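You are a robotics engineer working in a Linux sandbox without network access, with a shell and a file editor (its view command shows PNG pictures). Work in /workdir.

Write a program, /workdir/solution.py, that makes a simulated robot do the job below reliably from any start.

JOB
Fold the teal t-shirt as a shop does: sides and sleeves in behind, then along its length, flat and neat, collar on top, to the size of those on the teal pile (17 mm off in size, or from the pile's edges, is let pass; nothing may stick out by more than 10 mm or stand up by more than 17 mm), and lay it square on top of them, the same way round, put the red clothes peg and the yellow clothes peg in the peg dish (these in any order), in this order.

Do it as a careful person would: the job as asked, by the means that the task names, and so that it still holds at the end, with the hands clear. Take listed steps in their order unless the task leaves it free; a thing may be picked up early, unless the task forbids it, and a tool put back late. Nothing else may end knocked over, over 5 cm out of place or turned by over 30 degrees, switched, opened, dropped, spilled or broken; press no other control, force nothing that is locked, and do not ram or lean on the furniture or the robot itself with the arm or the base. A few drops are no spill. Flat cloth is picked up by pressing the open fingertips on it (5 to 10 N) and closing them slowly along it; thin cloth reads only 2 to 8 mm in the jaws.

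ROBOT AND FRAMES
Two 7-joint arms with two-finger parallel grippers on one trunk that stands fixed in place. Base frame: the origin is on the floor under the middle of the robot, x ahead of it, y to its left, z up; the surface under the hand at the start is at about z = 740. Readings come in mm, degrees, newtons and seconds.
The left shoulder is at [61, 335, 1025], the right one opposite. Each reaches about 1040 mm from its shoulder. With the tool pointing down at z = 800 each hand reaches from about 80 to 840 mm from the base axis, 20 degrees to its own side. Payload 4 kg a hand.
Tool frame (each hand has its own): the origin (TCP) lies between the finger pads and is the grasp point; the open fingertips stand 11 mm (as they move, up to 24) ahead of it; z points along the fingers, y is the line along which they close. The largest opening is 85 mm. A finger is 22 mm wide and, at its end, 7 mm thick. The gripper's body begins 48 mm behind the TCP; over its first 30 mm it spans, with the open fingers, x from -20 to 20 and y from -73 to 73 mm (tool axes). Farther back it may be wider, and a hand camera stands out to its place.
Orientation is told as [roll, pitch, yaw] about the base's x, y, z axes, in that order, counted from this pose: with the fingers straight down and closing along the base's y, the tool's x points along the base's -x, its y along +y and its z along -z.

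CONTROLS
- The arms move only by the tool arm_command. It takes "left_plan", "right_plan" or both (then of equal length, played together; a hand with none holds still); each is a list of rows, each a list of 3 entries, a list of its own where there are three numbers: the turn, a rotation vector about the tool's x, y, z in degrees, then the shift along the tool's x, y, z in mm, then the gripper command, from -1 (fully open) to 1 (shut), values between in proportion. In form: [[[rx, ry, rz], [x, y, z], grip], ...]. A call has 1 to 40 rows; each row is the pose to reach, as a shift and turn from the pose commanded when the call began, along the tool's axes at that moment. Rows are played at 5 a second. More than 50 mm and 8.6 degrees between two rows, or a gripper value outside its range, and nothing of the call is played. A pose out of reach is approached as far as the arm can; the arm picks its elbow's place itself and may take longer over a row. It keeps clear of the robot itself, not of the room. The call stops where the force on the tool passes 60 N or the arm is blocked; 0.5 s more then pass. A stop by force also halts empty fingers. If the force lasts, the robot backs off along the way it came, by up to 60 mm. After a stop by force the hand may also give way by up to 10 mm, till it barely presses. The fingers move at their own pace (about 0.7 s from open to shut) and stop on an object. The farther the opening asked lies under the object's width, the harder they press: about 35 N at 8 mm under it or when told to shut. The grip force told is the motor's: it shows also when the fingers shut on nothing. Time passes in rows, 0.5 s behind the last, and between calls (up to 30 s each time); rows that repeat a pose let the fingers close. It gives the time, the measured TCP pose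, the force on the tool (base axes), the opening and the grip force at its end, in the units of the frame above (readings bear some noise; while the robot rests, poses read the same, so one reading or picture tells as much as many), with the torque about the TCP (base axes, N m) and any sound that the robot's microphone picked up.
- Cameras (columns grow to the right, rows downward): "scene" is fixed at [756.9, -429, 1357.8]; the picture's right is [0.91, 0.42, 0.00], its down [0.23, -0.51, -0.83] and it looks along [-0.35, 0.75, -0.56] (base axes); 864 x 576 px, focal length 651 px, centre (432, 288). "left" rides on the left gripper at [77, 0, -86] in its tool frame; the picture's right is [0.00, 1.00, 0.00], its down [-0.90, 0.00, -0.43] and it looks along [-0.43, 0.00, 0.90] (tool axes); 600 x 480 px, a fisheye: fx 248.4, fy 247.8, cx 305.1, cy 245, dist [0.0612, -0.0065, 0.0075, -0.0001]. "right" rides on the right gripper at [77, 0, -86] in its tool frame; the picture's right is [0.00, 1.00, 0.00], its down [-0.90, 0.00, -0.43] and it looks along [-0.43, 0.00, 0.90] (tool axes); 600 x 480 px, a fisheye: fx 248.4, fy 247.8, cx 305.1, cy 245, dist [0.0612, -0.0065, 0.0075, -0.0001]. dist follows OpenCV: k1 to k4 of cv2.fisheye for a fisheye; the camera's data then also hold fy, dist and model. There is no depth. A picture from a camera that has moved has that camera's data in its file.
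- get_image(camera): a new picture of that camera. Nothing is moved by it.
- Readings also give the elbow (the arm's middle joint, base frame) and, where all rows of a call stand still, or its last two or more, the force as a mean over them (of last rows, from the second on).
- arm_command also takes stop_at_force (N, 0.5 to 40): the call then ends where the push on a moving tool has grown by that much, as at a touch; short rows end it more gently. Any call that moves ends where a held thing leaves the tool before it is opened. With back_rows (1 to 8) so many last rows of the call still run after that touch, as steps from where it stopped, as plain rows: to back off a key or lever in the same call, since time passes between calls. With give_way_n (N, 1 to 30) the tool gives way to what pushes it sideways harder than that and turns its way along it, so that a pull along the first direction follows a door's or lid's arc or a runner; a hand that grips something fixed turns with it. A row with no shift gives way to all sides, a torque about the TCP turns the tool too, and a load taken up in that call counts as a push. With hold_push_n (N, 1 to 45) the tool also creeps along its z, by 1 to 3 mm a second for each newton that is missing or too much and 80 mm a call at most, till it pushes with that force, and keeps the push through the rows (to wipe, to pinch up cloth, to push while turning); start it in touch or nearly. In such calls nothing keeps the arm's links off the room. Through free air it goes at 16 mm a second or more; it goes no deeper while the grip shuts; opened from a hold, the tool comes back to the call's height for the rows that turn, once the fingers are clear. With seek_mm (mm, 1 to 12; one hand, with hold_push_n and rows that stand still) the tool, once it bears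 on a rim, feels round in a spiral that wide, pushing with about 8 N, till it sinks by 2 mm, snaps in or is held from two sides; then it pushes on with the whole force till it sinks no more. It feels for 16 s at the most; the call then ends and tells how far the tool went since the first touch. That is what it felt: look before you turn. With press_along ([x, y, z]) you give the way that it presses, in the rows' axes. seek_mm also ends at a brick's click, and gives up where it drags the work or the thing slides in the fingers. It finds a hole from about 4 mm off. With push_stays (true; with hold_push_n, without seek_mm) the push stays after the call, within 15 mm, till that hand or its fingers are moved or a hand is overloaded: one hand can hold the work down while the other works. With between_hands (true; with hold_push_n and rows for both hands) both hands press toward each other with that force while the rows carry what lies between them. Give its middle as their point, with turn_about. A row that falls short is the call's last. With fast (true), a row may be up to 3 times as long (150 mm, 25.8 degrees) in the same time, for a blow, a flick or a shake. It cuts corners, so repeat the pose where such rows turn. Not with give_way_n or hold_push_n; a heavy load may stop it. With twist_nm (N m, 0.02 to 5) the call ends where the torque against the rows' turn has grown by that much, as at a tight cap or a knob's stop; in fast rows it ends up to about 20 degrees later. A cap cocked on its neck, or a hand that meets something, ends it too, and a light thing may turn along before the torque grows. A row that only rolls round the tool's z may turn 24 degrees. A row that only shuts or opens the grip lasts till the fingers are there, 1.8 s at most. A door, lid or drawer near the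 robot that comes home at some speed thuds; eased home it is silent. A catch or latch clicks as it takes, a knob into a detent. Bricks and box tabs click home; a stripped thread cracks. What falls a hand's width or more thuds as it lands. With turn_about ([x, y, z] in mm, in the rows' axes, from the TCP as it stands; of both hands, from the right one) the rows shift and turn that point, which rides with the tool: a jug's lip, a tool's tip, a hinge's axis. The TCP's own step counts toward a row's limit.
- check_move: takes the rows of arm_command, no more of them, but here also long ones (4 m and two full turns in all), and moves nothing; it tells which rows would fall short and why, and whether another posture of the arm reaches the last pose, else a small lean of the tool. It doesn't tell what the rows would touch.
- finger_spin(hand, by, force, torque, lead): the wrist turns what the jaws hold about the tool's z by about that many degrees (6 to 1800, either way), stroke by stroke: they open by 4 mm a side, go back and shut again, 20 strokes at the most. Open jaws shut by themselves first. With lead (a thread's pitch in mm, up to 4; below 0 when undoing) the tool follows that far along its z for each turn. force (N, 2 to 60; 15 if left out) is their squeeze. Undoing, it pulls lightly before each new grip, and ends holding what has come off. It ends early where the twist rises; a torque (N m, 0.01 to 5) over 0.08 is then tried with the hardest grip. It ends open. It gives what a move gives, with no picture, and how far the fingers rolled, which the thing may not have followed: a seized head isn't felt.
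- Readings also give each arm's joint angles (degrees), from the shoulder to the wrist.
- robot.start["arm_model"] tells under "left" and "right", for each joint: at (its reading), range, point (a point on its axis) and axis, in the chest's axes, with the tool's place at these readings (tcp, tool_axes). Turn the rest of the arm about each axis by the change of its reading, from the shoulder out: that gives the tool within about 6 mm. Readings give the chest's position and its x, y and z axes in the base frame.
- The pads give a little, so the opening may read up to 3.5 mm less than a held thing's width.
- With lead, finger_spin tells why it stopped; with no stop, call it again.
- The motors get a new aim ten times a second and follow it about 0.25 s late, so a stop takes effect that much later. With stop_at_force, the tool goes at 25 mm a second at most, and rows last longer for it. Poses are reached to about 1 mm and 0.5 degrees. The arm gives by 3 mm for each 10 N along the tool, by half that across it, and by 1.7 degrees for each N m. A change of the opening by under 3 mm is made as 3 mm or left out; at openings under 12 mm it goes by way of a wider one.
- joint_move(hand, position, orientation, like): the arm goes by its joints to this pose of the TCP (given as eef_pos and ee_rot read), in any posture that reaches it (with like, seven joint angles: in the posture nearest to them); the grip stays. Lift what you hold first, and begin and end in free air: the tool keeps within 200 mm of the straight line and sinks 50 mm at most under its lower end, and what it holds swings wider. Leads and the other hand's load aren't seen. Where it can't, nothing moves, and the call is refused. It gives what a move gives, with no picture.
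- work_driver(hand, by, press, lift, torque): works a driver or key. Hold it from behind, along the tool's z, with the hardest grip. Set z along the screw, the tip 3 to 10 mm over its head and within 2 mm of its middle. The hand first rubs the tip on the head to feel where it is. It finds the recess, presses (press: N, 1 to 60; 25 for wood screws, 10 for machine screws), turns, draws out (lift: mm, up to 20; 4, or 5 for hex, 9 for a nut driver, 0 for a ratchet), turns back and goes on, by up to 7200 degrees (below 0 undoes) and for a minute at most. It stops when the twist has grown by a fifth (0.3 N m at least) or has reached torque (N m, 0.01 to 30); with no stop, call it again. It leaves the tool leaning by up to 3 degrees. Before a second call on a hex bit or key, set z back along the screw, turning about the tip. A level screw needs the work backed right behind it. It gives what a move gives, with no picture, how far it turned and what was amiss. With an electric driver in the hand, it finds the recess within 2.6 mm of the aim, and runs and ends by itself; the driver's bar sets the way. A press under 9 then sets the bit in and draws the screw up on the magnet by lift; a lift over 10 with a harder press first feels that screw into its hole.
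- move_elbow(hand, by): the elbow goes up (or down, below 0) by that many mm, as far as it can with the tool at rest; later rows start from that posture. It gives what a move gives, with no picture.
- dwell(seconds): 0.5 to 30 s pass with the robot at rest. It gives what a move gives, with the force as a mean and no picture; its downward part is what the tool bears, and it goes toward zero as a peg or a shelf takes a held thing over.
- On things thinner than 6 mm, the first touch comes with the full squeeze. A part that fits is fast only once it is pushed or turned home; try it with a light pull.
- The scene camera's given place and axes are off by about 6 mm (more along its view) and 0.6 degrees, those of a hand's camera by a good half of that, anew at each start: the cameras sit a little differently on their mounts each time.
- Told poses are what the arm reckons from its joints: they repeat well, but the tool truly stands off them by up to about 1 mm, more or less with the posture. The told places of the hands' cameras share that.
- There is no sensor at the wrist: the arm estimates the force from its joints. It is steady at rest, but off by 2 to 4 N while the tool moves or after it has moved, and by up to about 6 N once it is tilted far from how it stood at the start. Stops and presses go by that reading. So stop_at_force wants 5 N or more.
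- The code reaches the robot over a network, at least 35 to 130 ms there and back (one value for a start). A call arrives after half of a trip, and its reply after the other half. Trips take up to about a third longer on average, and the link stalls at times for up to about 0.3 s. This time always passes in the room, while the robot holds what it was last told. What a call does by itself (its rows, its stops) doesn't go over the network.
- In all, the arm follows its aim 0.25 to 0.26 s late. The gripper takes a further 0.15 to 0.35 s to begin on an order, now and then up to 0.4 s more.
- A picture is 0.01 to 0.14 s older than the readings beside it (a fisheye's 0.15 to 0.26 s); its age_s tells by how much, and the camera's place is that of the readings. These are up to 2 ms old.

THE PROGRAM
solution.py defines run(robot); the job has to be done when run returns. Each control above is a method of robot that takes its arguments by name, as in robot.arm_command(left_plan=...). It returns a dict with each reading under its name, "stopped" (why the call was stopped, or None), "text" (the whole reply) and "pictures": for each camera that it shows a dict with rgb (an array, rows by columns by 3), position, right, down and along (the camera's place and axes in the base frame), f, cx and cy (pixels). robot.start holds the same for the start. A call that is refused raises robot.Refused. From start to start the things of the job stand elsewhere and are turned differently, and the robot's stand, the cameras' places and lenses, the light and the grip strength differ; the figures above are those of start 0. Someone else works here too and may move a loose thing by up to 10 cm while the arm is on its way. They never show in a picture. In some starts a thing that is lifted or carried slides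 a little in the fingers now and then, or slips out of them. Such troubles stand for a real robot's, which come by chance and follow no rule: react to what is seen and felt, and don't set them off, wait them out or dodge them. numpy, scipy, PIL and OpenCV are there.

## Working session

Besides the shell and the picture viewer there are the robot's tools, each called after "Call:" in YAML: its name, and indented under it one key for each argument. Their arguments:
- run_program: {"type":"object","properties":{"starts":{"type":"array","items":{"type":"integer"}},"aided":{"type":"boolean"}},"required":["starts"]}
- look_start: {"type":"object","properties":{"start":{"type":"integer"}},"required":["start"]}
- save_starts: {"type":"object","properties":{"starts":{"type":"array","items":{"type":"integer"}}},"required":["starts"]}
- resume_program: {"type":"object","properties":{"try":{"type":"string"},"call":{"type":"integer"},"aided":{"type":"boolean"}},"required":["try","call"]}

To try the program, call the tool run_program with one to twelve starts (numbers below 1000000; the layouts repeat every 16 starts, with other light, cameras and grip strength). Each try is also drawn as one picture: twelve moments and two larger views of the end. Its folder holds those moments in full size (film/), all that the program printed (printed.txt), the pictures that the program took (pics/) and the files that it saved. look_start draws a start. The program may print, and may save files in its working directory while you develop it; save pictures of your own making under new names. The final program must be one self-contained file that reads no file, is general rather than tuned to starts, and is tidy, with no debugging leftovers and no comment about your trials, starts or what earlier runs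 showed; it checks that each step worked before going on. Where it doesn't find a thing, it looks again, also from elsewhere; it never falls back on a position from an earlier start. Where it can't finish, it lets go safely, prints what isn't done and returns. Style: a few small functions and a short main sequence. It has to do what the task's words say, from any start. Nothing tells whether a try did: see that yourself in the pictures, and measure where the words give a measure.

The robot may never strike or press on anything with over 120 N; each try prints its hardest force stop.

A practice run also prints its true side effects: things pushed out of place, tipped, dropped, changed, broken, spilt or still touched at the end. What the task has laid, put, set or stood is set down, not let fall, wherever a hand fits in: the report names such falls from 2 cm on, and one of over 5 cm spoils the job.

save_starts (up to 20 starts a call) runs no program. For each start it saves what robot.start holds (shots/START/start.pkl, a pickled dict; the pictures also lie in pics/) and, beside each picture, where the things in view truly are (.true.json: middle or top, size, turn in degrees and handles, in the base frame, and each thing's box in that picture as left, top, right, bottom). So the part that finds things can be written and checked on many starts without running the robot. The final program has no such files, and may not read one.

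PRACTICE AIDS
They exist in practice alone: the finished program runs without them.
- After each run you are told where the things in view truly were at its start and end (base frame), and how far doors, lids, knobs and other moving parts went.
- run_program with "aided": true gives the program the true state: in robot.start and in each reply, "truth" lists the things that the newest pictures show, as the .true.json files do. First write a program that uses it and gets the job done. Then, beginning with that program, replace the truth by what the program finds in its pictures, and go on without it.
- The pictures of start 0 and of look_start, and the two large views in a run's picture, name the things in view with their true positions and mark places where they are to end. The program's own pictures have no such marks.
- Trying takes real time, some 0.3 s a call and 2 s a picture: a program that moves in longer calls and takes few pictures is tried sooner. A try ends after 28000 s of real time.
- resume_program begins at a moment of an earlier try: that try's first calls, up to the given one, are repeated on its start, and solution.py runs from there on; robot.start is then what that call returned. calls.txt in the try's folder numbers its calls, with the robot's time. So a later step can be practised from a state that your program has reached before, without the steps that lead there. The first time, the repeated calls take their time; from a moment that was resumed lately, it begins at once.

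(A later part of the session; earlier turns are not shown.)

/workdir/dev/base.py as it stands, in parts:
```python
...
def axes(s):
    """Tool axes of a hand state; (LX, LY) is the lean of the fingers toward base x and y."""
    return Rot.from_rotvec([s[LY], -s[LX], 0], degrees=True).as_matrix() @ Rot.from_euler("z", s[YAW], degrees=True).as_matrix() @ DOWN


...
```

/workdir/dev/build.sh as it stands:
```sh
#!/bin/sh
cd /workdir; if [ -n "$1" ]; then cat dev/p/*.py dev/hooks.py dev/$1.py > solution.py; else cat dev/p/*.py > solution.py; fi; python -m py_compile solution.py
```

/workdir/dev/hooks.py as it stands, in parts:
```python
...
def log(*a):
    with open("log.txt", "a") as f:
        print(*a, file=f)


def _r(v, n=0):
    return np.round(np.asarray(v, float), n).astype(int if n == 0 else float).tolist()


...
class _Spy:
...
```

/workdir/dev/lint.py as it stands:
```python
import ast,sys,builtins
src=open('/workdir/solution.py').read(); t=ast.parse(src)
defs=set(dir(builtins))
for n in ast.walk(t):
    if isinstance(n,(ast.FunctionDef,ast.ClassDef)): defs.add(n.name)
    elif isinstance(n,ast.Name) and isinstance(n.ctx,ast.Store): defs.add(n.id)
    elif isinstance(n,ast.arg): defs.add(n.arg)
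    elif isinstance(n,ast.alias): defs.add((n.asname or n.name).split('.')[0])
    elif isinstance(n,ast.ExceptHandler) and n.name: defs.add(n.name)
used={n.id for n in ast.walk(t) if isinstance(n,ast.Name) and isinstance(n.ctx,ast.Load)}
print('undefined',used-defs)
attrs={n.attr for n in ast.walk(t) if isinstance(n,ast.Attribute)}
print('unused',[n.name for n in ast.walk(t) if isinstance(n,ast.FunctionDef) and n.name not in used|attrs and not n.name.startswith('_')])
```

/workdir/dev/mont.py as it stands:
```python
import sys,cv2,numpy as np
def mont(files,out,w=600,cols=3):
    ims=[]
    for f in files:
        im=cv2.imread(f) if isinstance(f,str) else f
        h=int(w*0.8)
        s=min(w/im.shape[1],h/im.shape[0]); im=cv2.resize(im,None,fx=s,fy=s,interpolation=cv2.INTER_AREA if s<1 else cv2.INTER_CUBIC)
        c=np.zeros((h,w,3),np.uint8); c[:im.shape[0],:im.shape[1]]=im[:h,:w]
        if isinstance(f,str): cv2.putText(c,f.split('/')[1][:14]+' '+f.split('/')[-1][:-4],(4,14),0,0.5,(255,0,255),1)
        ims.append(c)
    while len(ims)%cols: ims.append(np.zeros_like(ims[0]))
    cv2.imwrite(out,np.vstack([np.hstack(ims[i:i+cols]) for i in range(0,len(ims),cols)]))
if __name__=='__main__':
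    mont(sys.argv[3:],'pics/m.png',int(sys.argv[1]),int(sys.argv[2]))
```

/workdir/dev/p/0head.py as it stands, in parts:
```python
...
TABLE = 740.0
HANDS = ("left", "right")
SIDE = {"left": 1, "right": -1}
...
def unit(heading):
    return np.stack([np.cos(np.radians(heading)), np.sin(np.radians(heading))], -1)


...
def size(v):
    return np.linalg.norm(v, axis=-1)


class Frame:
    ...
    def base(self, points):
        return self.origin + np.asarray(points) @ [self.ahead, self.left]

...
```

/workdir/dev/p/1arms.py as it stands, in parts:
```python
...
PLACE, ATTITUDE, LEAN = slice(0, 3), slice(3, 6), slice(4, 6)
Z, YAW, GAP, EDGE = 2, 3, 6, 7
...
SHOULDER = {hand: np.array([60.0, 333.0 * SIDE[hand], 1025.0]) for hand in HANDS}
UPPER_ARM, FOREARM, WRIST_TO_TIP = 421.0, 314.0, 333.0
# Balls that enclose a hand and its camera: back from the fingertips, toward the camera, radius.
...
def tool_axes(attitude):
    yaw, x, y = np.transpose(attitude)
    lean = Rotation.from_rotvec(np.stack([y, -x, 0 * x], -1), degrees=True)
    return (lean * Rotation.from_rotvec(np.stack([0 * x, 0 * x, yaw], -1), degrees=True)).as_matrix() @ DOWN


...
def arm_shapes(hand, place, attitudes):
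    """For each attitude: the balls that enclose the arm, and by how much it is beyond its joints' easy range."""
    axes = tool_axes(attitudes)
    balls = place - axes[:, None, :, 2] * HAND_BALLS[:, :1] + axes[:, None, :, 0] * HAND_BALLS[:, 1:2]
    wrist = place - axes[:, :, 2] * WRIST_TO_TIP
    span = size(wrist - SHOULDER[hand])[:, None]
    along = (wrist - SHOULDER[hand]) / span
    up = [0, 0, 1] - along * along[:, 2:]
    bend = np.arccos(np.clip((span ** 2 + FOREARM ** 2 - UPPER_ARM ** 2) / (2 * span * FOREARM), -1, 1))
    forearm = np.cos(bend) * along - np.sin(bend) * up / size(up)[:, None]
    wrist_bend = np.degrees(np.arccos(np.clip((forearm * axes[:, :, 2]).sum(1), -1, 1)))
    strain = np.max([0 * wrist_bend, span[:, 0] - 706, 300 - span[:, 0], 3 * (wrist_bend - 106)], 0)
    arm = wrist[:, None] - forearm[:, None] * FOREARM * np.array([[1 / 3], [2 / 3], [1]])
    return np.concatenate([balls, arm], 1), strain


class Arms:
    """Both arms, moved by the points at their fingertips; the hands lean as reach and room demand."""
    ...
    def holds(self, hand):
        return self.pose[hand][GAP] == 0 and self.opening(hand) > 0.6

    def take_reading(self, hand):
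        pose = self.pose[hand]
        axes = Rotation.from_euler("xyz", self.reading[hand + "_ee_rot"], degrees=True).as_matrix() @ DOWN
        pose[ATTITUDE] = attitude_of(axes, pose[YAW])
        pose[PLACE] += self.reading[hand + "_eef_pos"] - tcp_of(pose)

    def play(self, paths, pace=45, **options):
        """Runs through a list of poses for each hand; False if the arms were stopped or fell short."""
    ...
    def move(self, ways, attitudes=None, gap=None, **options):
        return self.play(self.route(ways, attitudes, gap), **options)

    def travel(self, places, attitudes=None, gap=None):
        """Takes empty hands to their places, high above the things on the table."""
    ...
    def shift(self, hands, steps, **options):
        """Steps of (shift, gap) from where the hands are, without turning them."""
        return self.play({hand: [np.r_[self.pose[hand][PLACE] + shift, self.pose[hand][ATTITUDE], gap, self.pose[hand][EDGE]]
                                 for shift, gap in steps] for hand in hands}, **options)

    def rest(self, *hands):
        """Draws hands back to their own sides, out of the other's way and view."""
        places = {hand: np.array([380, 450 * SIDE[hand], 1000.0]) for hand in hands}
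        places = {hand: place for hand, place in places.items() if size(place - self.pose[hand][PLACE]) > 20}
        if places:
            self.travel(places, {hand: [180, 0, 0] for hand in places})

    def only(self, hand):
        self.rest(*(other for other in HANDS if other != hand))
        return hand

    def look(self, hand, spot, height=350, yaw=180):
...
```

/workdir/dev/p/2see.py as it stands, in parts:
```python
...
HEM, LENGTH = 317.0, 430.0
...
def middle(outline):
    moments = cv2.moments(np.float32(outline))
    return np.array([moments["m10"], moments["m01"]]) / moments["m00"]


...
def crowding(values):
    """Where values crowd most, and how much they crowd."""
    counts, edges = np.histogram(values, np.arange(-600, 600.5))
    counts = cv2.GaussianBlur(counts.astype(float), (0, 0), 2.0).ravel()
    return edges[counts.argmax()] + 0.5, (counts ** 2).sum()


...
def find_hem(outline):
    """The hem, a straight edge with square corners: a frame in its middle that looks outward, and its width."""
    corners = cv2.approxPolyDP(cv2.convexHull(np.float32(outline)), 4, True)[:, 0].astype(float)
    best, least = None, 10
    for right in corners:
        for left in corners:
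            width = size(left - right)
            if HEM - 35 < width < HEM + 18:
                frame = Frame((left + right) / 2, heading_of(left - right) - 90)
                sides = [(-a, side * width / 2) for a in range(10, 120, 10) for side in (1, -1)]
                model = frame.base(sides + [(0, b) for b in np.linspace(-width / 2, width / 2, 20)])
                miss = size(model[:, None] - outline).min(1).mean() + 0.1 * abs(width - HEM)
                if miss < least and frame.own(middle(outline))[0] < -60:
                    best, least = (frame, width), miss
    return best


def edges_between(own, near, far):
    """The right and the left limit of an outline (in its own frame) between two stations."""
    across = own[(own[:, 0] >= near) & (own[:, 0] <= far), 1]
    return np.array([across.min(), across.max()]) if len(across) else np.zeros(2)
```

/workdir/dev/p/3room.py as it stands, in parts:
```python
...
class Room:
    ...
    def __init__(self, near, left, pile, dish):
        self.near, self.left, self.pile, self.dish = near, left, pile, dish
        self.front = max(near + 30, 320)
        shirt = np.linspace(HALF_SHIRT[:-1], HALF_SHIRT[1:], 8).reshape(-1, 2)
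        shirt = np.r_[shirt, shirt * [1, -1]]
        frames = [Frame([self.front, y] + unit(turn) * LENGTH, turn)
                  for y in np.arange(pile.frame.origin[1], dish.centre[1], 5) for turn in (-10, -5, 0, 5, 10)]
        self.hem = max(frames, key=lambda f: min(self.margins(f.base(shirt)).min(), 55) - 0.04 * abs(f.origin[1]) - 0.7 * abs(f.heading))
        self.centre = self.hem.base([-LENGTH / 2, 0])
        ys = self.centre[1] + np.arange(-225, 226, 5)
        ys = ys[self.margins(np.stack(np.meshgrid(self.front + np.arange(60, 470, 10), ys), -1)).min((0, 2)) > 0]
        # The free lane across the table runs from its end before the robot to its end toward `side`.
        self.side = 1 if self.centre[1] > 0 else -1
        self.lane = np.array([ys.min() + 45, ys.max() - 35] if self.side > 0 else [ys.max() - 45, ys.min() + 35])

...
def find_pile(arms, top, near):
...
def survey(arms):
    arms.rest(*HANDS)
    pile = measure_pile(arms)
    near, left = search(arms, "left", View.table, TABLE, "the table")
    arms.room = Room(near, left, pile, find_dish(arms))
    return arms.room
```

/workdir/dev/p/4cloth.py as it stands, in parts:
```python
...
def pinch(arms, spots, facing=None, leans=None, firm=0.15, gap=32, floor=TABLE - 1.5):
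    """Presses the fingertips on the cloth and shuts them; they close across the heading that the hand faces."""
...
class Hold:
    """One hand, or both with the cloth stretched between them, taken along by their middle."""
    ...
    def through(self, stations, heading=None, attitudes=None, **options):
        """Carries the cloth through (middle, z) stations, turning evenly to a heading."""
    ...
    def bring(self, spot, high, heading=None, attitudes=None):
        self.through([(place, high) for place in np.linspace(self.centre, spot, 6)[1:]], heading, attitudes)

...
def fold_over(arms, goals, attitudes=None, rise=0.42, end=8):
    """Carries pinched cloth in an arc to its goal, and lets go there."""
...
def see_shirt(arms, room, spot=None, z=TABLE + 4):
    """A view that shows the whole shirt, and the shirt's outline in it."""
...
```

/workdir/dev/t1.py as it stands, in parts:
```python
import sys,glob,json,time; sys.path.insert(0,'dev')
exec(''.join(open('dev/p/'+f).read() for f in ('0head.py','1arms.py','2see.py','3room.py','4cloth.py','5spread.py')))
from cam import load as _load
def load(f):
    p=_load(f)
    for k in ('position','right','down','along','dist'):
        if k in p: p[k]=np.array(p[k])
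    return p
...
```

```bash
cd /workdir; grep -E '^  [0-9.]+ L' runs/025_start13/log.txt | head -8 | cut -c1-130; echo; grep -E '^  [0-9.]+ R|^## [tl]' runs/025_start0/log.txt | head -48 | tail -40| sed 's/ F \[[^]]*\]//; s/ real.*//' | cut -c1-130; python - <<'E'
import pickle
s=pickle.load(open('/workdir/shots/0/start.pkl','rb'))
for j in s['arm_model']['left']['joints'] if 'joints' in s['arm_model']['left'] else [s['arm_model']['left']]: print(j)
print({k:v for k,v in s['arm_model']['left'].items() if k!='joints'})
E
```

```text
  5.6 L n24 [380, 450, 1000, 180, 0, 0, 85, 0] err 0.3 w 85.1 F [0, 0, 1] j [117, -8, 136, 107, 6, 67, 17] real 3
  26.3 L n10 [460, 220, 1130, 180, 0, 0, 85, 0] err 0.5 w 85.1 F [-2, 0, 0] j [156, -19, 126, 74, 15, 94, -27] real 2
  27.9 L n4 [460, 220, 1130, 180, 0, 0, 85, 0] err 0.4 w 85.1 F [-2, 1, 0] j [156, -18, 126, 74, 15, 94, -27] real 1
  29.5 L n4 [460, 220, 1130, 180, 0, 0, 85, 0] err 0.3 w 85.1 F [-2, 1, 0] j [156, -18, 126, 74, 15, 94, -27] real 1
  31.1 L n4 [460, 220, 1130, 180, 0, 0, 85, 0] err 0.3 w 85.1 F [-2, 1, 0] j [156, -18, 126, 74, 15, 94, -27] real 1
  34.0 L n10 [380, 450, 1000, 180, 0, 0, 85, 0] err 0.9 w 85.1 F [0, -1, 0] j [116, -8, 135, 107, 6, 67, 17] real 3
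  47.7 L n17 [521, -183, 850, 132, 0, -6, 40, 0] err 227.5 w 40.3 F [-1, 1, 1] j [175, -63, 90, 86, 63, 91, -46] real 4
  49.0 L n6 [521, -183, 850, 132, 0, -6, 40, 0] err 228.4 w 78.4 F [-2, 1, -1] j [175, -63, 90, 86, 63, 91, -46] real 1

  39.9 R n16 [497, 86, 1100, 180, 6, 6, 85, 0] err 1.1 w 85.2 j [54, 37, 27, 45, -17, 93, -35]
## take_both_ends t=40 20:57
  44.6 R n16 [380, -450, 1000, 180, 0, 0, 85, 0] err 1.2 w 85.2 j [20, 8, 47, 107, -7, 68, 29]
  68.0 R n10 [442, -134, 1070, 180, 0, 0, 85, 0] err 1.4 w 85.2 j [49, 17, 31, 82, -9, 84, -18]
  74.0 R n15 [482, 66, 850, 223, 29, 41, 40, 0] err 0.8 w 40.5 j [48, 37, 18, 129, -144, 41, 146]
  81.8 R n9 [482, 66, 738, 223, 17, 17, 0, -11] err 3.8 w 3.5 j [35, 46, -12, 105, -123, -10, 126]
## lay_across t=82 21:03
  85.9 R n11 [482, 66, 1180, 223, 6, 12, 0, -11] err 0.4 w 3.2 j [25, 40, -60, 31, -142, -106, 167]
  88.7 R n7 [402, -114, 1180, 234, 0, 0, 0, -11] err 0.5 w 3.2 j [-4, 30, -78, 58, -149, -112, 175]
  94.7 R n22 [402, 251, 760, 234, 6, 12, 0, -11] err 1.0 w 3.2 j [35, 70, -59, 67, -115, -61, 140]
  95.9 R n3 [402, 263, 815, 234, 6, 12, 40, -11] err 1.2 w 40.5 j [37, 66, -60, 61, -120, -66, 144]
  102.5 R n12 [497, 86, 1100, 180, 6, 6, 85, -11] err 0.6 w 85.2 j [24, 46, -62, 41, -136, -99, 119]
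## take_new_tip t=102 21:05
  106.4 R n11 [764, 26, 850, 207, 13, 13, 40, -11] err 1.6 w 40.5 j [15, 74, -62, 26, -124, -74, 169]
  113.5 R n7 [764, 26, 738, 207, 13, 7, 0, -11] err 4.4 w 4.8 j [18, 82, -58, 26, -119, -70, 166]
## lay_across t=114 21:06
  117.2 R n11 [792, 38, 1180, 207, 42, 18, 0, -11] err 0.2 w 4.5 j [15, 50, -61, 30, -118, -69, 164]
  123.0 R n21 [402, -114, 1180, 143, 0, 0, 0, -11] err 0.3 w 4.5 j [-4, 24, -64, 59, -157, -109, 93]
  128.8 R n21 [402, 251, 760, 170, 12, 12, 0, -11] err 0.5 w 4.5 j [40, 62, -43, 74, -121, -50, 71]
  130.0 R n3 [402, 263, 815, 170, 12, 12, 40, -11] err 0.9 w 40.5 j [41, 59, -47, 69, -124, -57, 76]
  138.2 R n10 [497, 86, 1100, 180, 6, 6, 85, -11] err 1.1 w 85.2 j [26, 46, -59, 40, -138, -99, 120]
## take_new_tip t=138 21:08
  142.0 R n10 [728, -41, 850, 204, 5, 8, 40, -11] err 0.7 w 40.0 j [10, 72, -61, 30, -128, -83, 168]
  149.2 R n7 [728, -41, 738, 204, 5, 2, 0, -4] err 5.3 w 2.8 j [12, 78, -55, 35, -125, -75, 164]
## lay_across t=149 21:08
  153.1 R n11 [777, -18, 1180, 204, 36, 18, 0, -4] err 0.9 w 2.8 j [8, 48, -63, 32, -126, -74, 165]
  158.4 R n23 [402, -114, 1180, 143, 0, 0, 0, -4] err 0.9 w 2.8 j [-4, 23, -63, 60, -158, -108, 92]
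  163.7 R n22 [402, 251, 760, 170, 6, 12, 0, -4] err 1.5 w 2.8 j [38, 64, -47, 69, -127, -53, 79]
  164.9 R n3 [402, 263, 815, 170, 6, 12, 40, -4] err 0.9 w 40.0 j [39, 62, -50, 64, -130, -60, 82]
  172.3 R n10 [497, 86, 1100, 180, 6, 6, 85, -4] err 0.2 w 84.8 j [25, 45, -60, 42, -138, -98, 118]
## lay_by_hem t=172 21:10
  177.6 R n18 [513, -27, 850, 174, 3, 0, 30, -4] err 1.0 w 30.5 j [8, 51, -54, 81, -135, -68, 107]
  181.7 R n7 [513, -27, 738, 174, 3, 0, 0, -2] err 4.9 w 3.2 j [9, 60, -48, 86, -127, -56, 101]
  185.2 R n14 [508, 158, 1270, 174, 18, 30, 0, -2] err 1.2 w 3.2 j [26, 37, -65, 31, -139, -89, 114]
  190.2 R n18 [362, -50, 1270, 264, 12, 12, 0, -2] err 17.1 w 3.2 j [3, 33, -109, 52, -126, -118, 175]
  193.3 R n12 [371, -36, 770, 253, 0, 0, 0, -2] err 2.2 w 3.2 j [2, 71, -82, 108, -105, -77, 146]
  195.0 R n3 [371, -36, 825, 253, 0, 0, 50, -2] err 2.5 w 50.5 j [1, 67, -87, 104, -112, -82, 150]
  200.3 R n13 [497, 86, 1100, 180, 6, 6, 85, -2] err 1.8 w 85.2 j [23, 50, -76, 42, -124, -103, 114]
  202.4 R n7 [271, 100, 1160, 180, 0, 0, 85, -2] err 0.3 w 85.2 j [35, 39, -79, 51, -137, -113, 89]
## take_both_ends t=202 21:12
{'at': [6.77, 7.82, 38.99, 88.69, -4.85, 85.28, -147.67], 'range': [[-175.0, 175.0], [-126.0, 126.0], [-175.0, 175.0], [2.0, 145.0], [-175.0, 175.0], [-117.0, 117.0], [-175.0, 175.0]], 'point': [[60.0, 330.0, -128.4], [60.6, 335.3, 0.0], [89.8, 338.3, 208.4], [121.6, 329.5, 416.3], [300.4, 435.3, 398.4], [389.7, 491.7, 389.6], [389.5, 491.7, 222.1]], 'axis': [[0.0, 0.0, -1.0], [0.118, 0.993, 0.0], [0.1352, -0.0161, 0.9907], [-0.5273, 0.8453, 0.0857], [0.8417, 0.5335, -0.0832], [-0.5353, 0.8447, 0.0015], [-0.0016, 0.0008, -1.0]], 'slides': [False, False, False, False, False, False, False], 'tcp': [389.3, 491.8, 80.1], 'tool_axes': [[-1.0, -0.0006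, 0.0016], [-0.0006, 1.0, 0.0008], [-0.0016, 0.0008, -1.0]]}
{'at': [6.77, 7.82, 38.99, 88.69, -4.85, 85.28, -147.67], 'range': [[-175.0, 175.0], [-126.0, 126.0], [-175.0, 175.0], [2.0, 145.0], [-175.0, 175.0], [-117.0, 117.0], [-175.0, 175.0]], 'point': [[60.0, 330.0, -128.4], [60.6, 335.3, 0.0], [89.8, 338.3, 208.4], [121.6, 329.5, 416.3], [300.4, 435.3, 398.4], [389.7, 491.7, 389.6], [389.5, 491.7, 222.1]], 'axis': [[0.0, 0.0, -1.0], [0.118, 0.993, 0.0], [0.1352, -0.0161, 0.9907], [-0.5273, 0.8453, 0.0857], [0.8417, 0.5335, -0.0832], [-0.5353, 0.8447, 0.0015], [-0.0016, 0.0008, -1.0]], 'slides': [False, False, False, False, False, False, False], 'tcp': [389.3, 491.8, 80.1], 'tool_axes': [[-1.0, -0.0006, 0.0016], [-0.0006, 1.0, 0.0008], [-0.0016, 0.0008, -1.0]]}
```

```bash
cd /workdir; ls dev; ls runs | tr '\n' ' '; for f in e10 e11 e12 e13 e14; do echo "#### $f"; cat dev/$f.py | cut -c1-220; done
```

```text
base.py
build.sh
cam.py
dm.py
dry.py
e1.py
e10.py
e11.py
e12.py
e13.py
e14.py
e15.py
e16.py
e2.py
e3.py
e4.py
e5.py
e6.py
e7.py
e8.py
e9.py
hooks.py
layouts.py
lint.py
mont.py
p
show.py
t1.py
002_start1 003_start0 004_start0 005_start0 006_start0 006_start2 006_start7 007_start0 008_start0 009_start0 010_start0 011_start0 012_start0 013_start0 014_start0 015_start0 016_start0 017_start0 018_start0 019_start0 020_start0 021_start0 022_start0 023_start0 023_start1 023_start10 023_start11 023_start2 023_start3 023_start4 023_start5 023_start6 023_start7 023_start8 023_start9 024_start12 024_start13 024_start14 024_start15 025_start0 025_start1 025_start13 025_start4 025_start7 025_start8 #### e10

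def run(robot):
    A = Arms(robot)
    A.go(left=dict(p=[600, 300, 950], lean=[0, 0]))
    fold(A, "right", [772, -80], [790, 62 - 38], rise=0.45)
    A.go(right=dict(p=[600, -200, 950], lean=[0, 0]))
    top(A)
    A.go(left=dict(p=[700, 250, 880], lean=[20, 0]), right=dict(p=[700, -130, 880], lean=[25, 0]))
    fold2(A, {"left": np.array([798, 62 + 86]), "right": np.array([798, 62 - 86])}, {"left": [455, 62 + 82], "right": [455, 62 - 82]},
          {"left": 165, "right": 195}, {"left": [24, -6.5], "right": [24, 6.5]}, {"left": [48, -13], "right": [48, 13]}, n=14)
    A.go(left=dict(p=[500, 250, 900], lean=[0, 0], yaw=180), right=dict(p=[500, -250, 900], lean=[0, 0], yaw=180))
    top(A); A.shot("scene")
#### e11

def run(robot):
    A = Arms(robot)
    def ln(yaw, a):
        return -a * np.array([np.cos(np.radians(yaw)), np.sin(np.radians(yaw))])
    A.go(left=dict(p=[700, 250, 880], lean=ln(120, 33), yaw=120), right=dict(p=[700, -130, 880], lean=ln(240, 33), yaw=240))
    a = {"left": np.array([803, 62 + 80]), "right": np.array([803, 62 - 80])}
    b = {"left": [440, 62 + 78], "right": [440, 62 - 78]}
    y0 = {"left": 120, "right": 240}; y1 = {"left": 80, "right": 280}
    l0 = {h: ln(y0[h], 33) for h in HANDS}; l1 = {"left": [0, -30], "right": [0, 30]}
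    A.go(**{h: dict(p=tcp_for([*a[h], 800], l0[h], 32), gap=32) for h in HANDS})
    pinch2(A, {h: (a[h], y0[h]) for h in HANDS}, gap=32, leans=l0)
    A.shot("left")
    paths = {}
    for h in HANDS:
        s = A.state[h].copy(); d = np.subtract(b[h], a[h]); paths[h] = []
        for t in np.linspace(0, np.pi, 15)[1:]:
            tip = np.r_[a[h] + d * (1 - np.cos(t)) / 2, TABLE + 28 * t / np.pi + 0.38 * np.linalg.norm(d) * np.sin(t)]
            s = s.copy(); s[LX:GAP] = np.add(l0[h], np.subtract(l1[h], l0[h]) * t / np.pi); s[YAW] = y0[h] + (y1[h] - y0[h]) * t / np.pi
            s[:3] = tcp_for(tip, s[LX:GAP], 0); paths[h].append(s)
    A.play(paths)
    A.shot("scene")
    release(A, HANDS, [-1, 0])
    A.go(left=dict(p=[500, 250, 900], lean=[0, 0], yaw=180), right=dict(p=[500, -250, 900], lean=[0, 0], yaw=180))
    top(A); A.shot("scene")
#### e12

def run(robot):
    A = Arms(robot)
    A.go(left=dict(p=[450, 400, 1050], lean=[0, 0]))
    g = 50
    a = np.array([605 - 15, 62.0])
    lean = lean_for("right", [[*a, 780], [*a, 1050]], None)
    log("lean", lean)
    lean = np.array([0, 12.0])
    A.go(right=dict(p=tcp_for([*a, 820], lean, g), yaw=270, gap=g, lean=lean))
    pinch2(A, {"right": (a, 270)}, gap=g, press=-2, leans={"right": lean})
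    log("width", A.last["right_grip_width"])
    A.shot("scene")
    s = A.state["right"].copy()
    path = []
    for t in np.linspace(0, np.pi / 2, 7)[1:]:
        u = s.copy(); u[X] -= 150 * (1 - np.cos(t)); u[Z] += 330 * np.sin(t) * t / (np.pi / 2); u[LY] = 12 + 12 * t / (np.pi / 2); path.append(u)
    A.play({"right": path})
    A.shot("scene")
    d = np.array([np.cos(np.radians(-23)), np.sin(np.radians(-23))]); c = np.array([571, -326.0])
    A.go(right=dict(p=[*(c + d * 110), 1090], yaw=270 - 23, lean=d * 15), step=30)
    A.go(left=dict(p=[560, 60, 1000], lean=[0, -40], yaw=270))
    A.shot("left"); A.shot("scene")
    ways = [dict(p=[*(c + d * u), 802 + z], lean=d * l) for u, z, l in ((110, 240, 15), (80, 205, 15), (40, 175, 15), (-10, 130, 18), (-55, 85, 20), (-85, 50, 22), (-105, 32, 24))]
    A.go(right=ways[:3], step=30)
    A.shot("left")
    A.go(right=ways[3:], step=30)
    A.shot("left"); A.shot("scene")
    release(A, ["right"], -d, gap=40)
    A.shot("left")
    A.go(right=dict(p=[540, -326, 1100], lean=[0, 0], yaw=180, gap=85))
    A.shot("right"); tr(A); A.shot("scene")
#### e13

def run(robot):
    A = Arms(robot)
    A.go(left=dict(p=[450, 400, 1050], lean=[0, 0]))
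    g = 50
    d = np.array([215, -200.0]); d /= np.linalg.norm(d)
    az = np.degrees(np.arctan2(d[1], d[0]))
    a = np.array([603, -40.0]) - d * 24
    yaw = az + 270
    lean = np.array([0, 0.0])
    A.go(right=dict(p=tcp_for([*a, 820], lean, g), yaw=yaw, gap=g, lean=lean))
    pinch2(A, {"right": (a, yaw)}, gap=g, press=-1, leans={"right": lean})
    log("width", A.last["right_grip_width"])
    A.go(left=dict(p=[750, 330, 950], lean=[-10, -45], yaw=80))
    A.shot("left")
    for z, back in ((100, 0), (160, 40), (230, 100), (330, 150)):
        A.go(right=dict(p=[*(a - d * back), 764 + z]), step=30)
        A.shot("left"); A.shot("scene")
    # lay it down again the same way
    A.go(right=[dict(p=[*(a - d * back), 764 + z]) for z, back in ((280, 200), (240, 160), (180, 100), (110, 40), (50, 5), (8, -15))], step=30)
    A.shot("left")
    release(A, ["right"], d, gap=40)
    A.go(right=dict(p=[500, -250, 900], lean=[0, 0], yaw=180))
    top(A); A.shot("scene")
#### e14

def run(robot):
    A = Arms(robot)
    K = {"left": 1, "right": -1}
    g, S, half = 44, 32, 74
    att = {h: end_hold(h, 0, S, 0) for h in HANDS}
    log(att)
    a = {h: np.array([605 - 14, 61 + K[h] * half]) for h in HANDS}
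    A.go(**{h: dict(p=[560, 61 + K[h] * 170, 900], gap=g, **att[h]) for h in HANDS})
    pinch2(A, {h: (a[h], att[h]["yaw"]) for h in HANDS}, gap=g, press=-1, leans={h: att[h]["lean"] for h in HANDS})
    log("width", A.last["left_grip_width"], A.last["right_grip_width"])
    A.shot("scene")
    def both(c, z, heading, f):
        return {h: tip_pose([*(np.asarray(c) + unit(heading + 90) * K[h] * half), z], end_hold(h, heading, S, f[h] if isinstance(f, dict) else f)) for h in HANDS}
    def run_ways(ws, **o):
        A.go(**{h: [w[h] for w in ws] for h in HANDS}, **o)
    run_ways([both([591 - b, 61], 745 + z, 0, f) for b, z, f in ((10, 60, 0), (40, 130, 5), (90, 200, 10), (120, 270, 20), (120, 310, 30))], step=35)
    A.shot("scene")
    c = np.array([571, -326.0]); d = unit(-23)
    run_ways([both(c + d * 100, 802 + 250, -23, 45)], step=35)
    A.shot("scene"); A.shot("left")
    run_ways([both(c + d * u, 802 + z, -23, dict(left=45, right=f)) for u, z, f in ((110, 215, 40), (85, 185, 35), (45, 160, 30), (-5, 120, 25), (-50, 78, 20), (-80, 45, 15), (-100, 14, 12))], step=30)
    A.shot("left"); A.shot("right")
    paths = {}
    for h in HANDS:
        s = A.state[h].copy(); s[GAP] = 30
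        u = s.copy(); u[:3] -= axes(s)[:, 2] * 50
        v = u.copy(); v[Z] += 40
        paths[h] = [s, u, v]
    A.play(paths)
    A.go(left=dict(p=[450, 50, 1000], lean=[0, -20]), right=dict(z=1000))
    A.go(right=dict(p=[540, -326, 1100], lean=[0, 0], yaw=180, gap=85))
    A.shot("right"); tr(A)
    A.go(left=dict(p=[520, -40, 900], lean=[0, -60], yaw=90, gap=85))
    A.shot("left")
```

```bash
cd /workdir; ls runs/017_start0/pics | tail -12 | tr '\n' ' '; echo; ls runs/022_start0/pics | grep png | tail -8| tr '\n' ' '; cat dev/e8.py dev/e9.py | cut -c1-200; grep -n "def fold(" -A22 dev/base.py | cut -c1-200; tail -5 runs/022_start0/log.txt | cut -c1-600
```

```text
129_left.json 129_left.png 132_scene.json 132_scene.png 136_left.json 136_left.png 137_scene.json 137_scene.png 
144_scene.png 146_scene.png 148_scene.png 149_left.png 151_left.png 152_right.png 157_right.png 159_left.png 
def run(robot):
    A = Arms(robot)
    fold(A, "left", [775, 214], [775, 2 * 158 - 214])
    top(A)
    fold(A, "left", [475, 250], [475, 2 * 164 - 250])
    top(A)
    A.go(left=dict(p=[450, 400, 1000]))
    fold(A, "right", [480, -120], [480, -2 * 40 + 120])
    A.go(right=dict(p=[450, -350, 1000], lean=[0, 0]))
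    t = top(A)
    A.go(left=dict(p=[450, 400, 1000]))
    c = np.array(t["own_corners"][0][:2])
    fold(A, "right", c + [-14, 8], [797, -2 * 34 + 92])
    A.go(right=dict(p=[450, -350, 1000], lean=[0, 0]))
    top(A); A.shot("scene")
    A.go(left=dict(p=[795, 62, 860], lean=[20, 0], gap=28))
    fold(A, "left", [797, 62], [2 * 620 - 797, 62], n=12, end=20, shot="scene")
    top(A); A.shot("scene")

def run(robot):
    A = Arms(robot)
    A.shot("left"); t = tr(A)
    r, l = np.array(t["own_corners"][0][:2]), np.array(t["own_corners"][1][:2])
    fold(A, "left", l + [-12, -10], [800, 62 + 38], rise=0.45)
    A.go(left=dict(p=[600, 300, 950], lean=[0, 0]))
    fold(A, "right", r + [-12, 10], [800, 62 - 38], rise=0.45)
    A.go(right=dict(p=[600, -200, 950], lean=[0, 0]))
    top(A); A.shot("scene")
    A.go(left=dict(p=[700, 250, 850], lean=[25, 0], gap=28), right=dict(p=[700, -130, 850], lean=[25, 0], gap=28))
    for name, dl, ll, lr in (("par", (180, 180), (25, 0), (25, 0)), ("yaw30", (150, 210), (26, -15), (26, 15)), ("yaw45", (135, 225), (25, -25), (25, 25)), ("side", (90, 270), (0, -25), (0, 25)), ("si
        for sp in (220, 190, 160, 130, 100):
            x = 640 if "side" in name else 720
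            tx = check(A, left=[x, 62 + sp / 2, 780, dl[0], *ll, 28], right=[x, 62 - sp / 2, 780, dl[1], *lr, 28])
            log(name, sp, tx[:230].replace("\n", " | "))
233:def fold(A, h, a, b, yaw=180, gap=28, rise=0.4, end=8, n=7, z=TABLE, shot=None):
234-    a, b = np.array(a, float), np.array(b, float)
235-    lean = lean_for(h, [[*a, 860], [*b, 860]], yaw)
236-    A.go(**{h: dict(p=[*a, 850], yaw=yaw, gap=gap, lean=lean)})
237-    pinch2(A, {h: (a, yaw)}, gap=gap, z=z, leans={h: lean})
238-    s = A.state[h].copy(); d = b - a
239-    path = []
240-    for t in np.linspace(0, np.pi, n + 1)[1:]:
241-        tip = np.r_[a + d * (1 - np.cos(t)) / 2, TABLE + end * t / np.pi + rise * np.linalg.norm(d) * np.sin(t)]
242-        s = s.copy(); s[:3] = tcp_for(tip, s[LX:GAP], 0); path.append(s)
243-    A.play({h: path})
244-    if shot:
245-        A.shot(shot)
246-    release(A, [h], d / np.linalg.norm(d))
247-
248-
249-def check(A, **goals):
250-    plans = {}
251-    for h, s in goals.items():
252-        s = np.array(s, float)
253-        p0, R0 = A.state[h][:3], axes(A.state[h])
254-        plans[h + "_plan"] = [[Rot.from_matrix(R0.T @ axes(s)).as_rotvec(degrees=True).tolist(), (R0.T @ (s[:3] - p0)).tolist(), float(np.clip(1 - s[GAP] / 42.5, -1, 1))]]
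255-    r = A.robot.check_move(**plans)
  252.3 right rows 14 at [539.1, -325.7, 1101.7, 179.6, 0.3, -0.2, 85.2] err 1.9 F [-1.4, 0.1, 0.4] j [18, 24, 30, 68, -12, 90, 9] real 3.6
  shot right real 1.4
   truth {'own_corners': [[603.0, -416.0, 811.0], [656.0, -278.0, 812.0], [608.0, -304.0, 808.0], [574.0, -378.0, 813.0]], 'neck': [669.0, -351.0, 804.0], 'lies_open': 0.31, 'top_z': 834.0, 'corners': [[696.0, -286.0, 806.0], [499.0, -194.0, 824.0], [436.0, -375.0, 820.0], [629.0, -440.0, 810.0]]}
  255.8 left rows 10 at [520.1, -41.0, 900.8, 90.0, 0.1, -60.0, 84.8] err 1.3 F [2.3, 0.0, -3.3] j [-18, 60, -52, 100, -39, 25, 115] real 2.6
  shot left real 1.1
```

```bash
cd /workdir; python dev/mont.py 480 3 runs/016_start0/pics/*left.png 2>/dev/null; ls runs/01[3-6]_start0/pics | grep png | tr '\n' ' '; python dev/mont.py 480 3 runs/017_start0/pics/129_left.png runs/017_start0/pics/136_left.png runs/017_start0/pics/137_scene.png runs/022_start0/pics/151_left.png runs/022_start0/pics/157_right.png runs/022_start0/pics/159_left.png
```

```text
061_left.png 066_left.png 068_scene.png 073_left.png 074_scene.png 062_left.png 071_left.png 079_left.png 090_left.png 102_left.png 103_scene.png 110_scene.png 113_left.png 114_scene.png 091_left.png 092_left.png 109_left.png 110_scene.png 112_scene.png 122_left.png 130_scene.png 134_left.png 135_scene.png 
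```

View /workdir/pics/m.png

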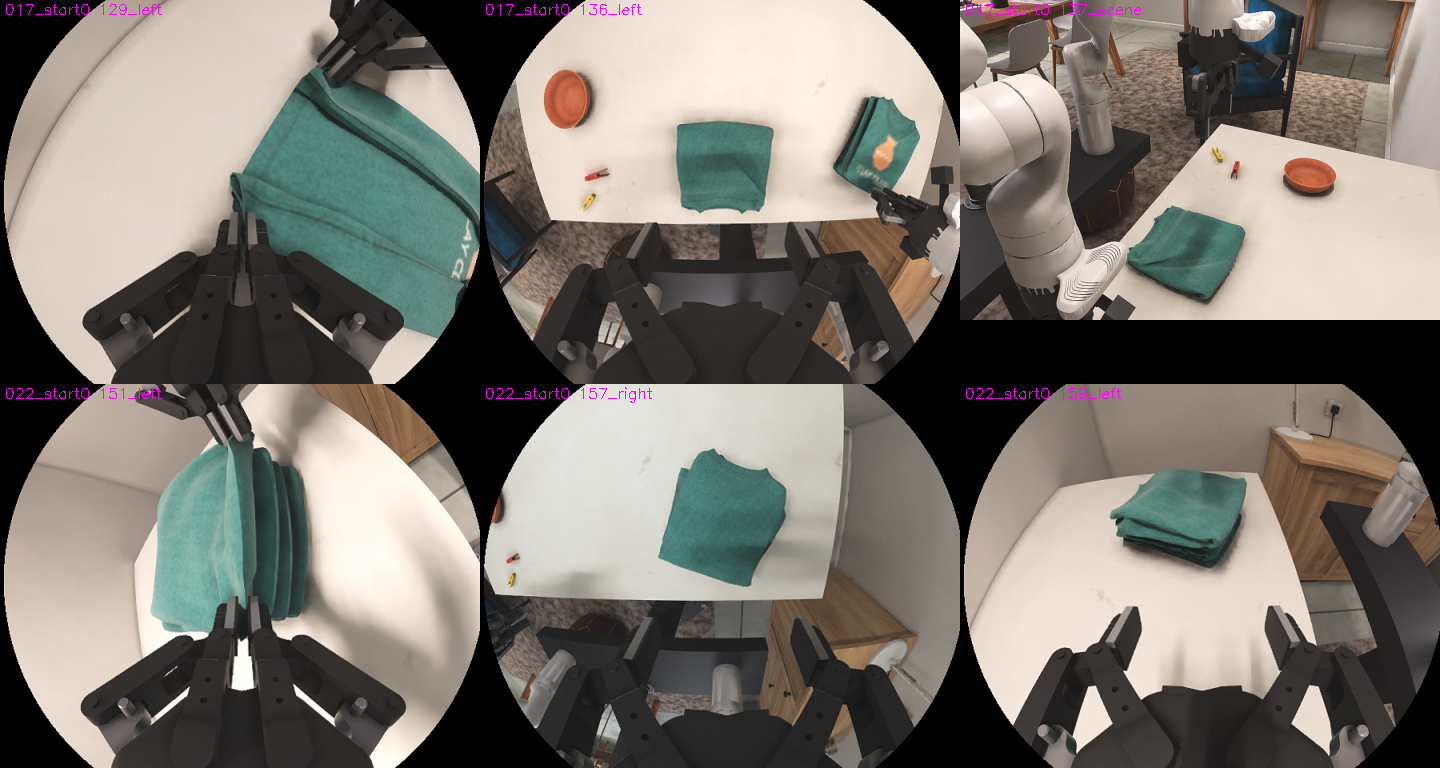

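```bash
cd /workdir; python - <<'E'
import re
def sub(f,a,b):
    p='dev/p/'+f; s=open(p).read(); assert s.count(a)==1,(f,a,s.count(a)); open(p,'w').write(s.replace(a,b))
sub('1arms.py','''    forearm = np.cos(bend) * along - np.sin(bend) * up / size(up)[:, None]
    wrist_bend = np.degrees(np.arccos(np.clip((forearm * axes[:, :, 2]).sum(1), -1, 1)))
    strain = np.max([0 * wrist_bend, span[:, 0] - 706, 300 - span[:, 0], 3 * (wrist_bend - 106)], 0)
''','''    up /= size(up)[:, None]
    forearm, under = np.cos(bend) * along - np.sin(bend) * up, -np.sin(bend) * along - np.cos(bend) * up
    wrist_bend, wrist_droop = (np.degrees(np.arccos(np.clip((way * axes[:, :, 2]).sum(1), -1, 1))) for way in (forearm, under))
    strain = np.max([0 * wrist_bend, span[:, 0] - 706, 300 - span[:, 0], 3 * (wrist_bend - 106), 2 * (wrist_droop - 76)], 0)
''')
sub('1arms.py','''        places = {hand: np.array([380, 450 * SIDE[hand], 1000.0]) for hand in hands}
        places = {hand: place for hand, place in places.items() if size(place - self.pose[hand][PLACE]) > 20}
        if places:
            self.travel(places, {hand: [180, 0, 0] for hand in places})

    def only(self, hand):
        self.rest(*(other for other in HANDS if other != hand))
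        return hand
''','''        for hand in filter(self.twisted, hands):
            self.untwist(hand)
        places = {hand: REST[hand] for hand in hands if size(REST[hand] - self.pose[hand][PLACE]) > 30}
        if places:
            self.travel(places, {hand: [180, 0, 0] for hand in places})

    def twisted(self, hand):
        """Whether the shoulder or the wrist has turned over, which leaves the joints little range."""
        joints = np.array(self.reading[hand + "_joint angles"])
        return not self.holds(hand) and (np.abs(joints[[0, 2, 4]]).max() > 95 or joints[[1, 5]].min() < 0)

    def untwist(self, hand):
        if self.pose[hand][Z] < REST[hand][Z] - 30:
            self.move({hand: [np.r_[self.pose[hand][:2], REST[hand][Z]]]})
        try:
            self.reading = self.robot.joint_move(hand=hand, position=REST[hand].tolist(), orientation=[0, 0, 180], like=REST_JOINTS)
        except self.robot.Refused:
            return
        self.pose[hand][YAW] = 180
        self.take_reading(hand)

    def only(self, hand):
        """Clears the way for one hand."""
        self.rest(*(other for other in HANDS if other != hand or self.twisted(hand)))
        return hand
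''')
sub('1arms.py','''UPPER_ARM,''' + ''' FOREARM, WRIST_TO_TIP = ''','''REST = {hand: np.array([440.0, 480.0 * SIDE[hand], 1020.0]) for hand in HANDS}
REST_JOINTS = [-21, 15, 0, 95, 0, 70, 21]
UPPER_ARM, FOREARM, WRIST_TO_TIP = ''')
sub('3room.py','''        shirt = np.r_[shirt, shirt * [1, -1]]
''','''        shirt = np.concatenate([shirt * [1, across] for across in np.linspace(-1, 1, 9)])
''')
sub('2see.py','''                miss = size(model[:, None] - outline).min(1).mean() + 0.1 * abs(width - HEM)
                if miss < least and frame.own(middle(outline))[0] < -60:
''','''                misses = size(model[:, None] - outline).min(1)
                miss = misses.mean() + 0.1 * abs(width - HEM)
                if miss < least and misses.max() < 22 and frame.own(middle(outline))[0] < -60:
''')
E
cat > dev/p/6fold.py <<'E'


# ---------------------------------------------------------------- folding

def see_folds(arms, room, shirt, z):
    """The outline of the partly folded shirt, in the shirt's own frame."""
    return shirt.own(see_shirt(arms, room, shirt.base([-LENGTH / 2 + 30, 0]), z)[1])


def fold_in(arms, shirt, hand, pick, place):
    pinch(arms, {arms.only(hand): shirt.base(pick)}, {hand: shirt.heading}, gap=28)
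    fold_over(arms, {hand: shirt.base(place)})


def fold_sides(arms, room, shirt, own):
    """Folds in the sleeves, then the corners of the hem, so that a strip as wide as the pile is left."""
    half = room.pile.width / 2
    for hand in HANDS:
        side = SIDE[hand]
        sleeve = own[own[:, 0] < -250]
        a = sleeve[side * sleeve[:, 1] > (side * sleeve[:, 1]).max() - 8, 0].mean()
        b = side * edges_between(own, a - 6, a + 6)[int(side > 0)] - 15
        fold_in(arms, shirt, hand, (a, side * b), (a, side * (2 * (half + 5) - b)))
    own = see_folds(arms, room, shirt, TABLE + 6)
    for hand in HANDS:
        side = SIDE[hand]
        corner = own[np.argmax(own @ [1, side])]
        fold_in(arms, shirt, hand, corner - [15, side * 12], (-15, side * (2 * (half - 6) - (HEM / 2 - 12))))
    return see_folds(arms, room, shirt, TABLE + 8)


def fold_length(arms, room, shirt, own):
    """Brings the hem of the strip over to its collar; gives the outline of the pack."""
    hem, neck = crowding(own[own[:, 0] > -100, 0])[0], own[:, 0].min()
    right, left = edges_between(own, hem - 25, hem - 8)
    across = {"left": left - 11, "right": right + 11}
    axis = edges_between(own, neck + 40, neck + 180).mean()
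    pinch(arms, {hand: shirt.base([hem - 15, across[hand]]) for hand in HANDS},
          {hand: shirt.heading - 60 * SIDE[hand] for hand in HANDS}, {hand: 33 * unit(shirt.heading - 60 * SIDE[hand]) for hand in HANDS}, firm=2)
    goals = {hand: shirt.base([neck + 45, across[hand] + axis - (left + right) / 2]) for hand in HANDS}
    attitudes = {hand: np.r_[180 + shirt.heading - 100 * SIDE[hand], -30 * SIDE[hand] * shirt.left] for hand in HANDS}
    fold_over(arms, goals, attitudes, rise=0.38, end=28)
    return see_folds(arms, room, shirt, TABLE + 12)


# ---------------------------------------------------------------- stacking

def slide_pile(arms, room, by):
    """Pushes the pile toward its left (its right, below 0), low down with both fingertips."""
    pile, way = room.pile, np.sign(by)
    attitude = np.r_[270 + pile.frame.heading, 22 * way * pile.frame.left]
    start, end = (pile.frame.base([0, shift - way * (pile.width / 2 + 14)]) for shift in (-way * 22, by))
    arms.travel({arms.only("right"): np.r_[start, pile.top + 90]}, {"right": attitude}, 75)
    for places, pace in (([np.r_[start, TABLE + 30], np.r_[start, TABLE + 10]], 30), ([np.r_[end, TABLE + 10]], 12)):
        arms.play({"right": [np.r_[place, attitude, 75, 0] for place in places]}, pace, stop_at_force=30)
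    arms.shift(["right"], [(np.r_[-way * 20 * pile.frame.left, 0], 75), (np.r_[-way * 35 * pile.frame.left, 130], 75)])


def out_of_reach(pile):
    """By how much the pile has to go toward its left for the left hand to reach its far corner."""
    return next(by for by in range(0, 400, 10) if size(pile.frame.base([100, 74 + by]) - SHOULDER["left"][:2]) < 935 or by == 390)


def lay_on_pile(arms, room, shirt, own):
    """Takes the pack by its fold, so that it hangs collar down, and lays it on the pile from the far edge to the near one."""
    pile = room.pile
    end = crowding(own[own[:, 0] > own[:, 0].max() - 60, 0])[0]
    right, left = edges_between(own, end - 35, end - 12)
    spots = {"left": shirt.base([end - 14, left - 16]), "right": shirt.base([end - 14, right + 16])}
    pinch(arms, spots, dict.fromkeys(HANDS, shirt.heading - 90), {"left": -42 * shirt.left, "right": 0}, firm=4, gap=44, floor=TABLE + 1)

    def attitudes(heading):
        return {"left": np.r_[90 + heading, -42 * unit(heading + 90)], "right": [90 + heading, 0, 0]}

    hold = Hold(arms)
    start = hold.centre
    hold.through([(start - shirt.ahead * back, TABLE + up) for back, up in ((10, 60), (40, 130), (90, 200), (120, 270), (120, 310))],
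                 attitudes=attitudes(shirt.heading), pace=35)
    hold.bring(pile.frame.base([100, 0]), pile.top + 262, pile.frame.heading, attitudes(pile.frame.heading))
    stations = ((110, 225), (85, 195), (45, 168), (-5, 128), (-50, 86), (-76, 54), (-92, 24))
    hold.through([(pile.frame.base([ahead, 0]), pile.top + up) for ahead, up in stations], attitudes=attitudes(pile.frame.heading), pace=30)
    paths = {}
    for hand in HANDS:
        pose = arms.pose[hand].copy()
        pose[GAP] = 30
        back = np.r_[-50 * tool_axes(pose[ATTITUDE])[:, 2], np.zeros(5)]
        paths[hand] = [pose, pose + back, pose + back + np.eye(8)[Z] * 40]
    arms.play(paths)
E
cat > dev/e17.py <<'E'

def run(robot):
    arms = Arms(_Spy(robot))
    room = survey(arms)
    home = room.pile
    for by in (70, -70):
        slide_pile(arms, room, by)
        room.pile = find_pile(arms, home.top, room.pile.frame.base([0, by]))
        log("## pile", _r([*home.frame.own(room.pile.frame.origin), room.pile.frame.heading - home.frame.heading, *room.pile[1:]], 1))
    log("## need", out_of_reach(home))
E
dev/build.sh e17; python dev/lint.py
```

```text
undefined set()
unused ['depth_in', 'spread_shirt', 'fold_sides', 'fold_length', 'lay_on_pile', 'clear_pegs_away', 'put_peg_in_dish']
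```

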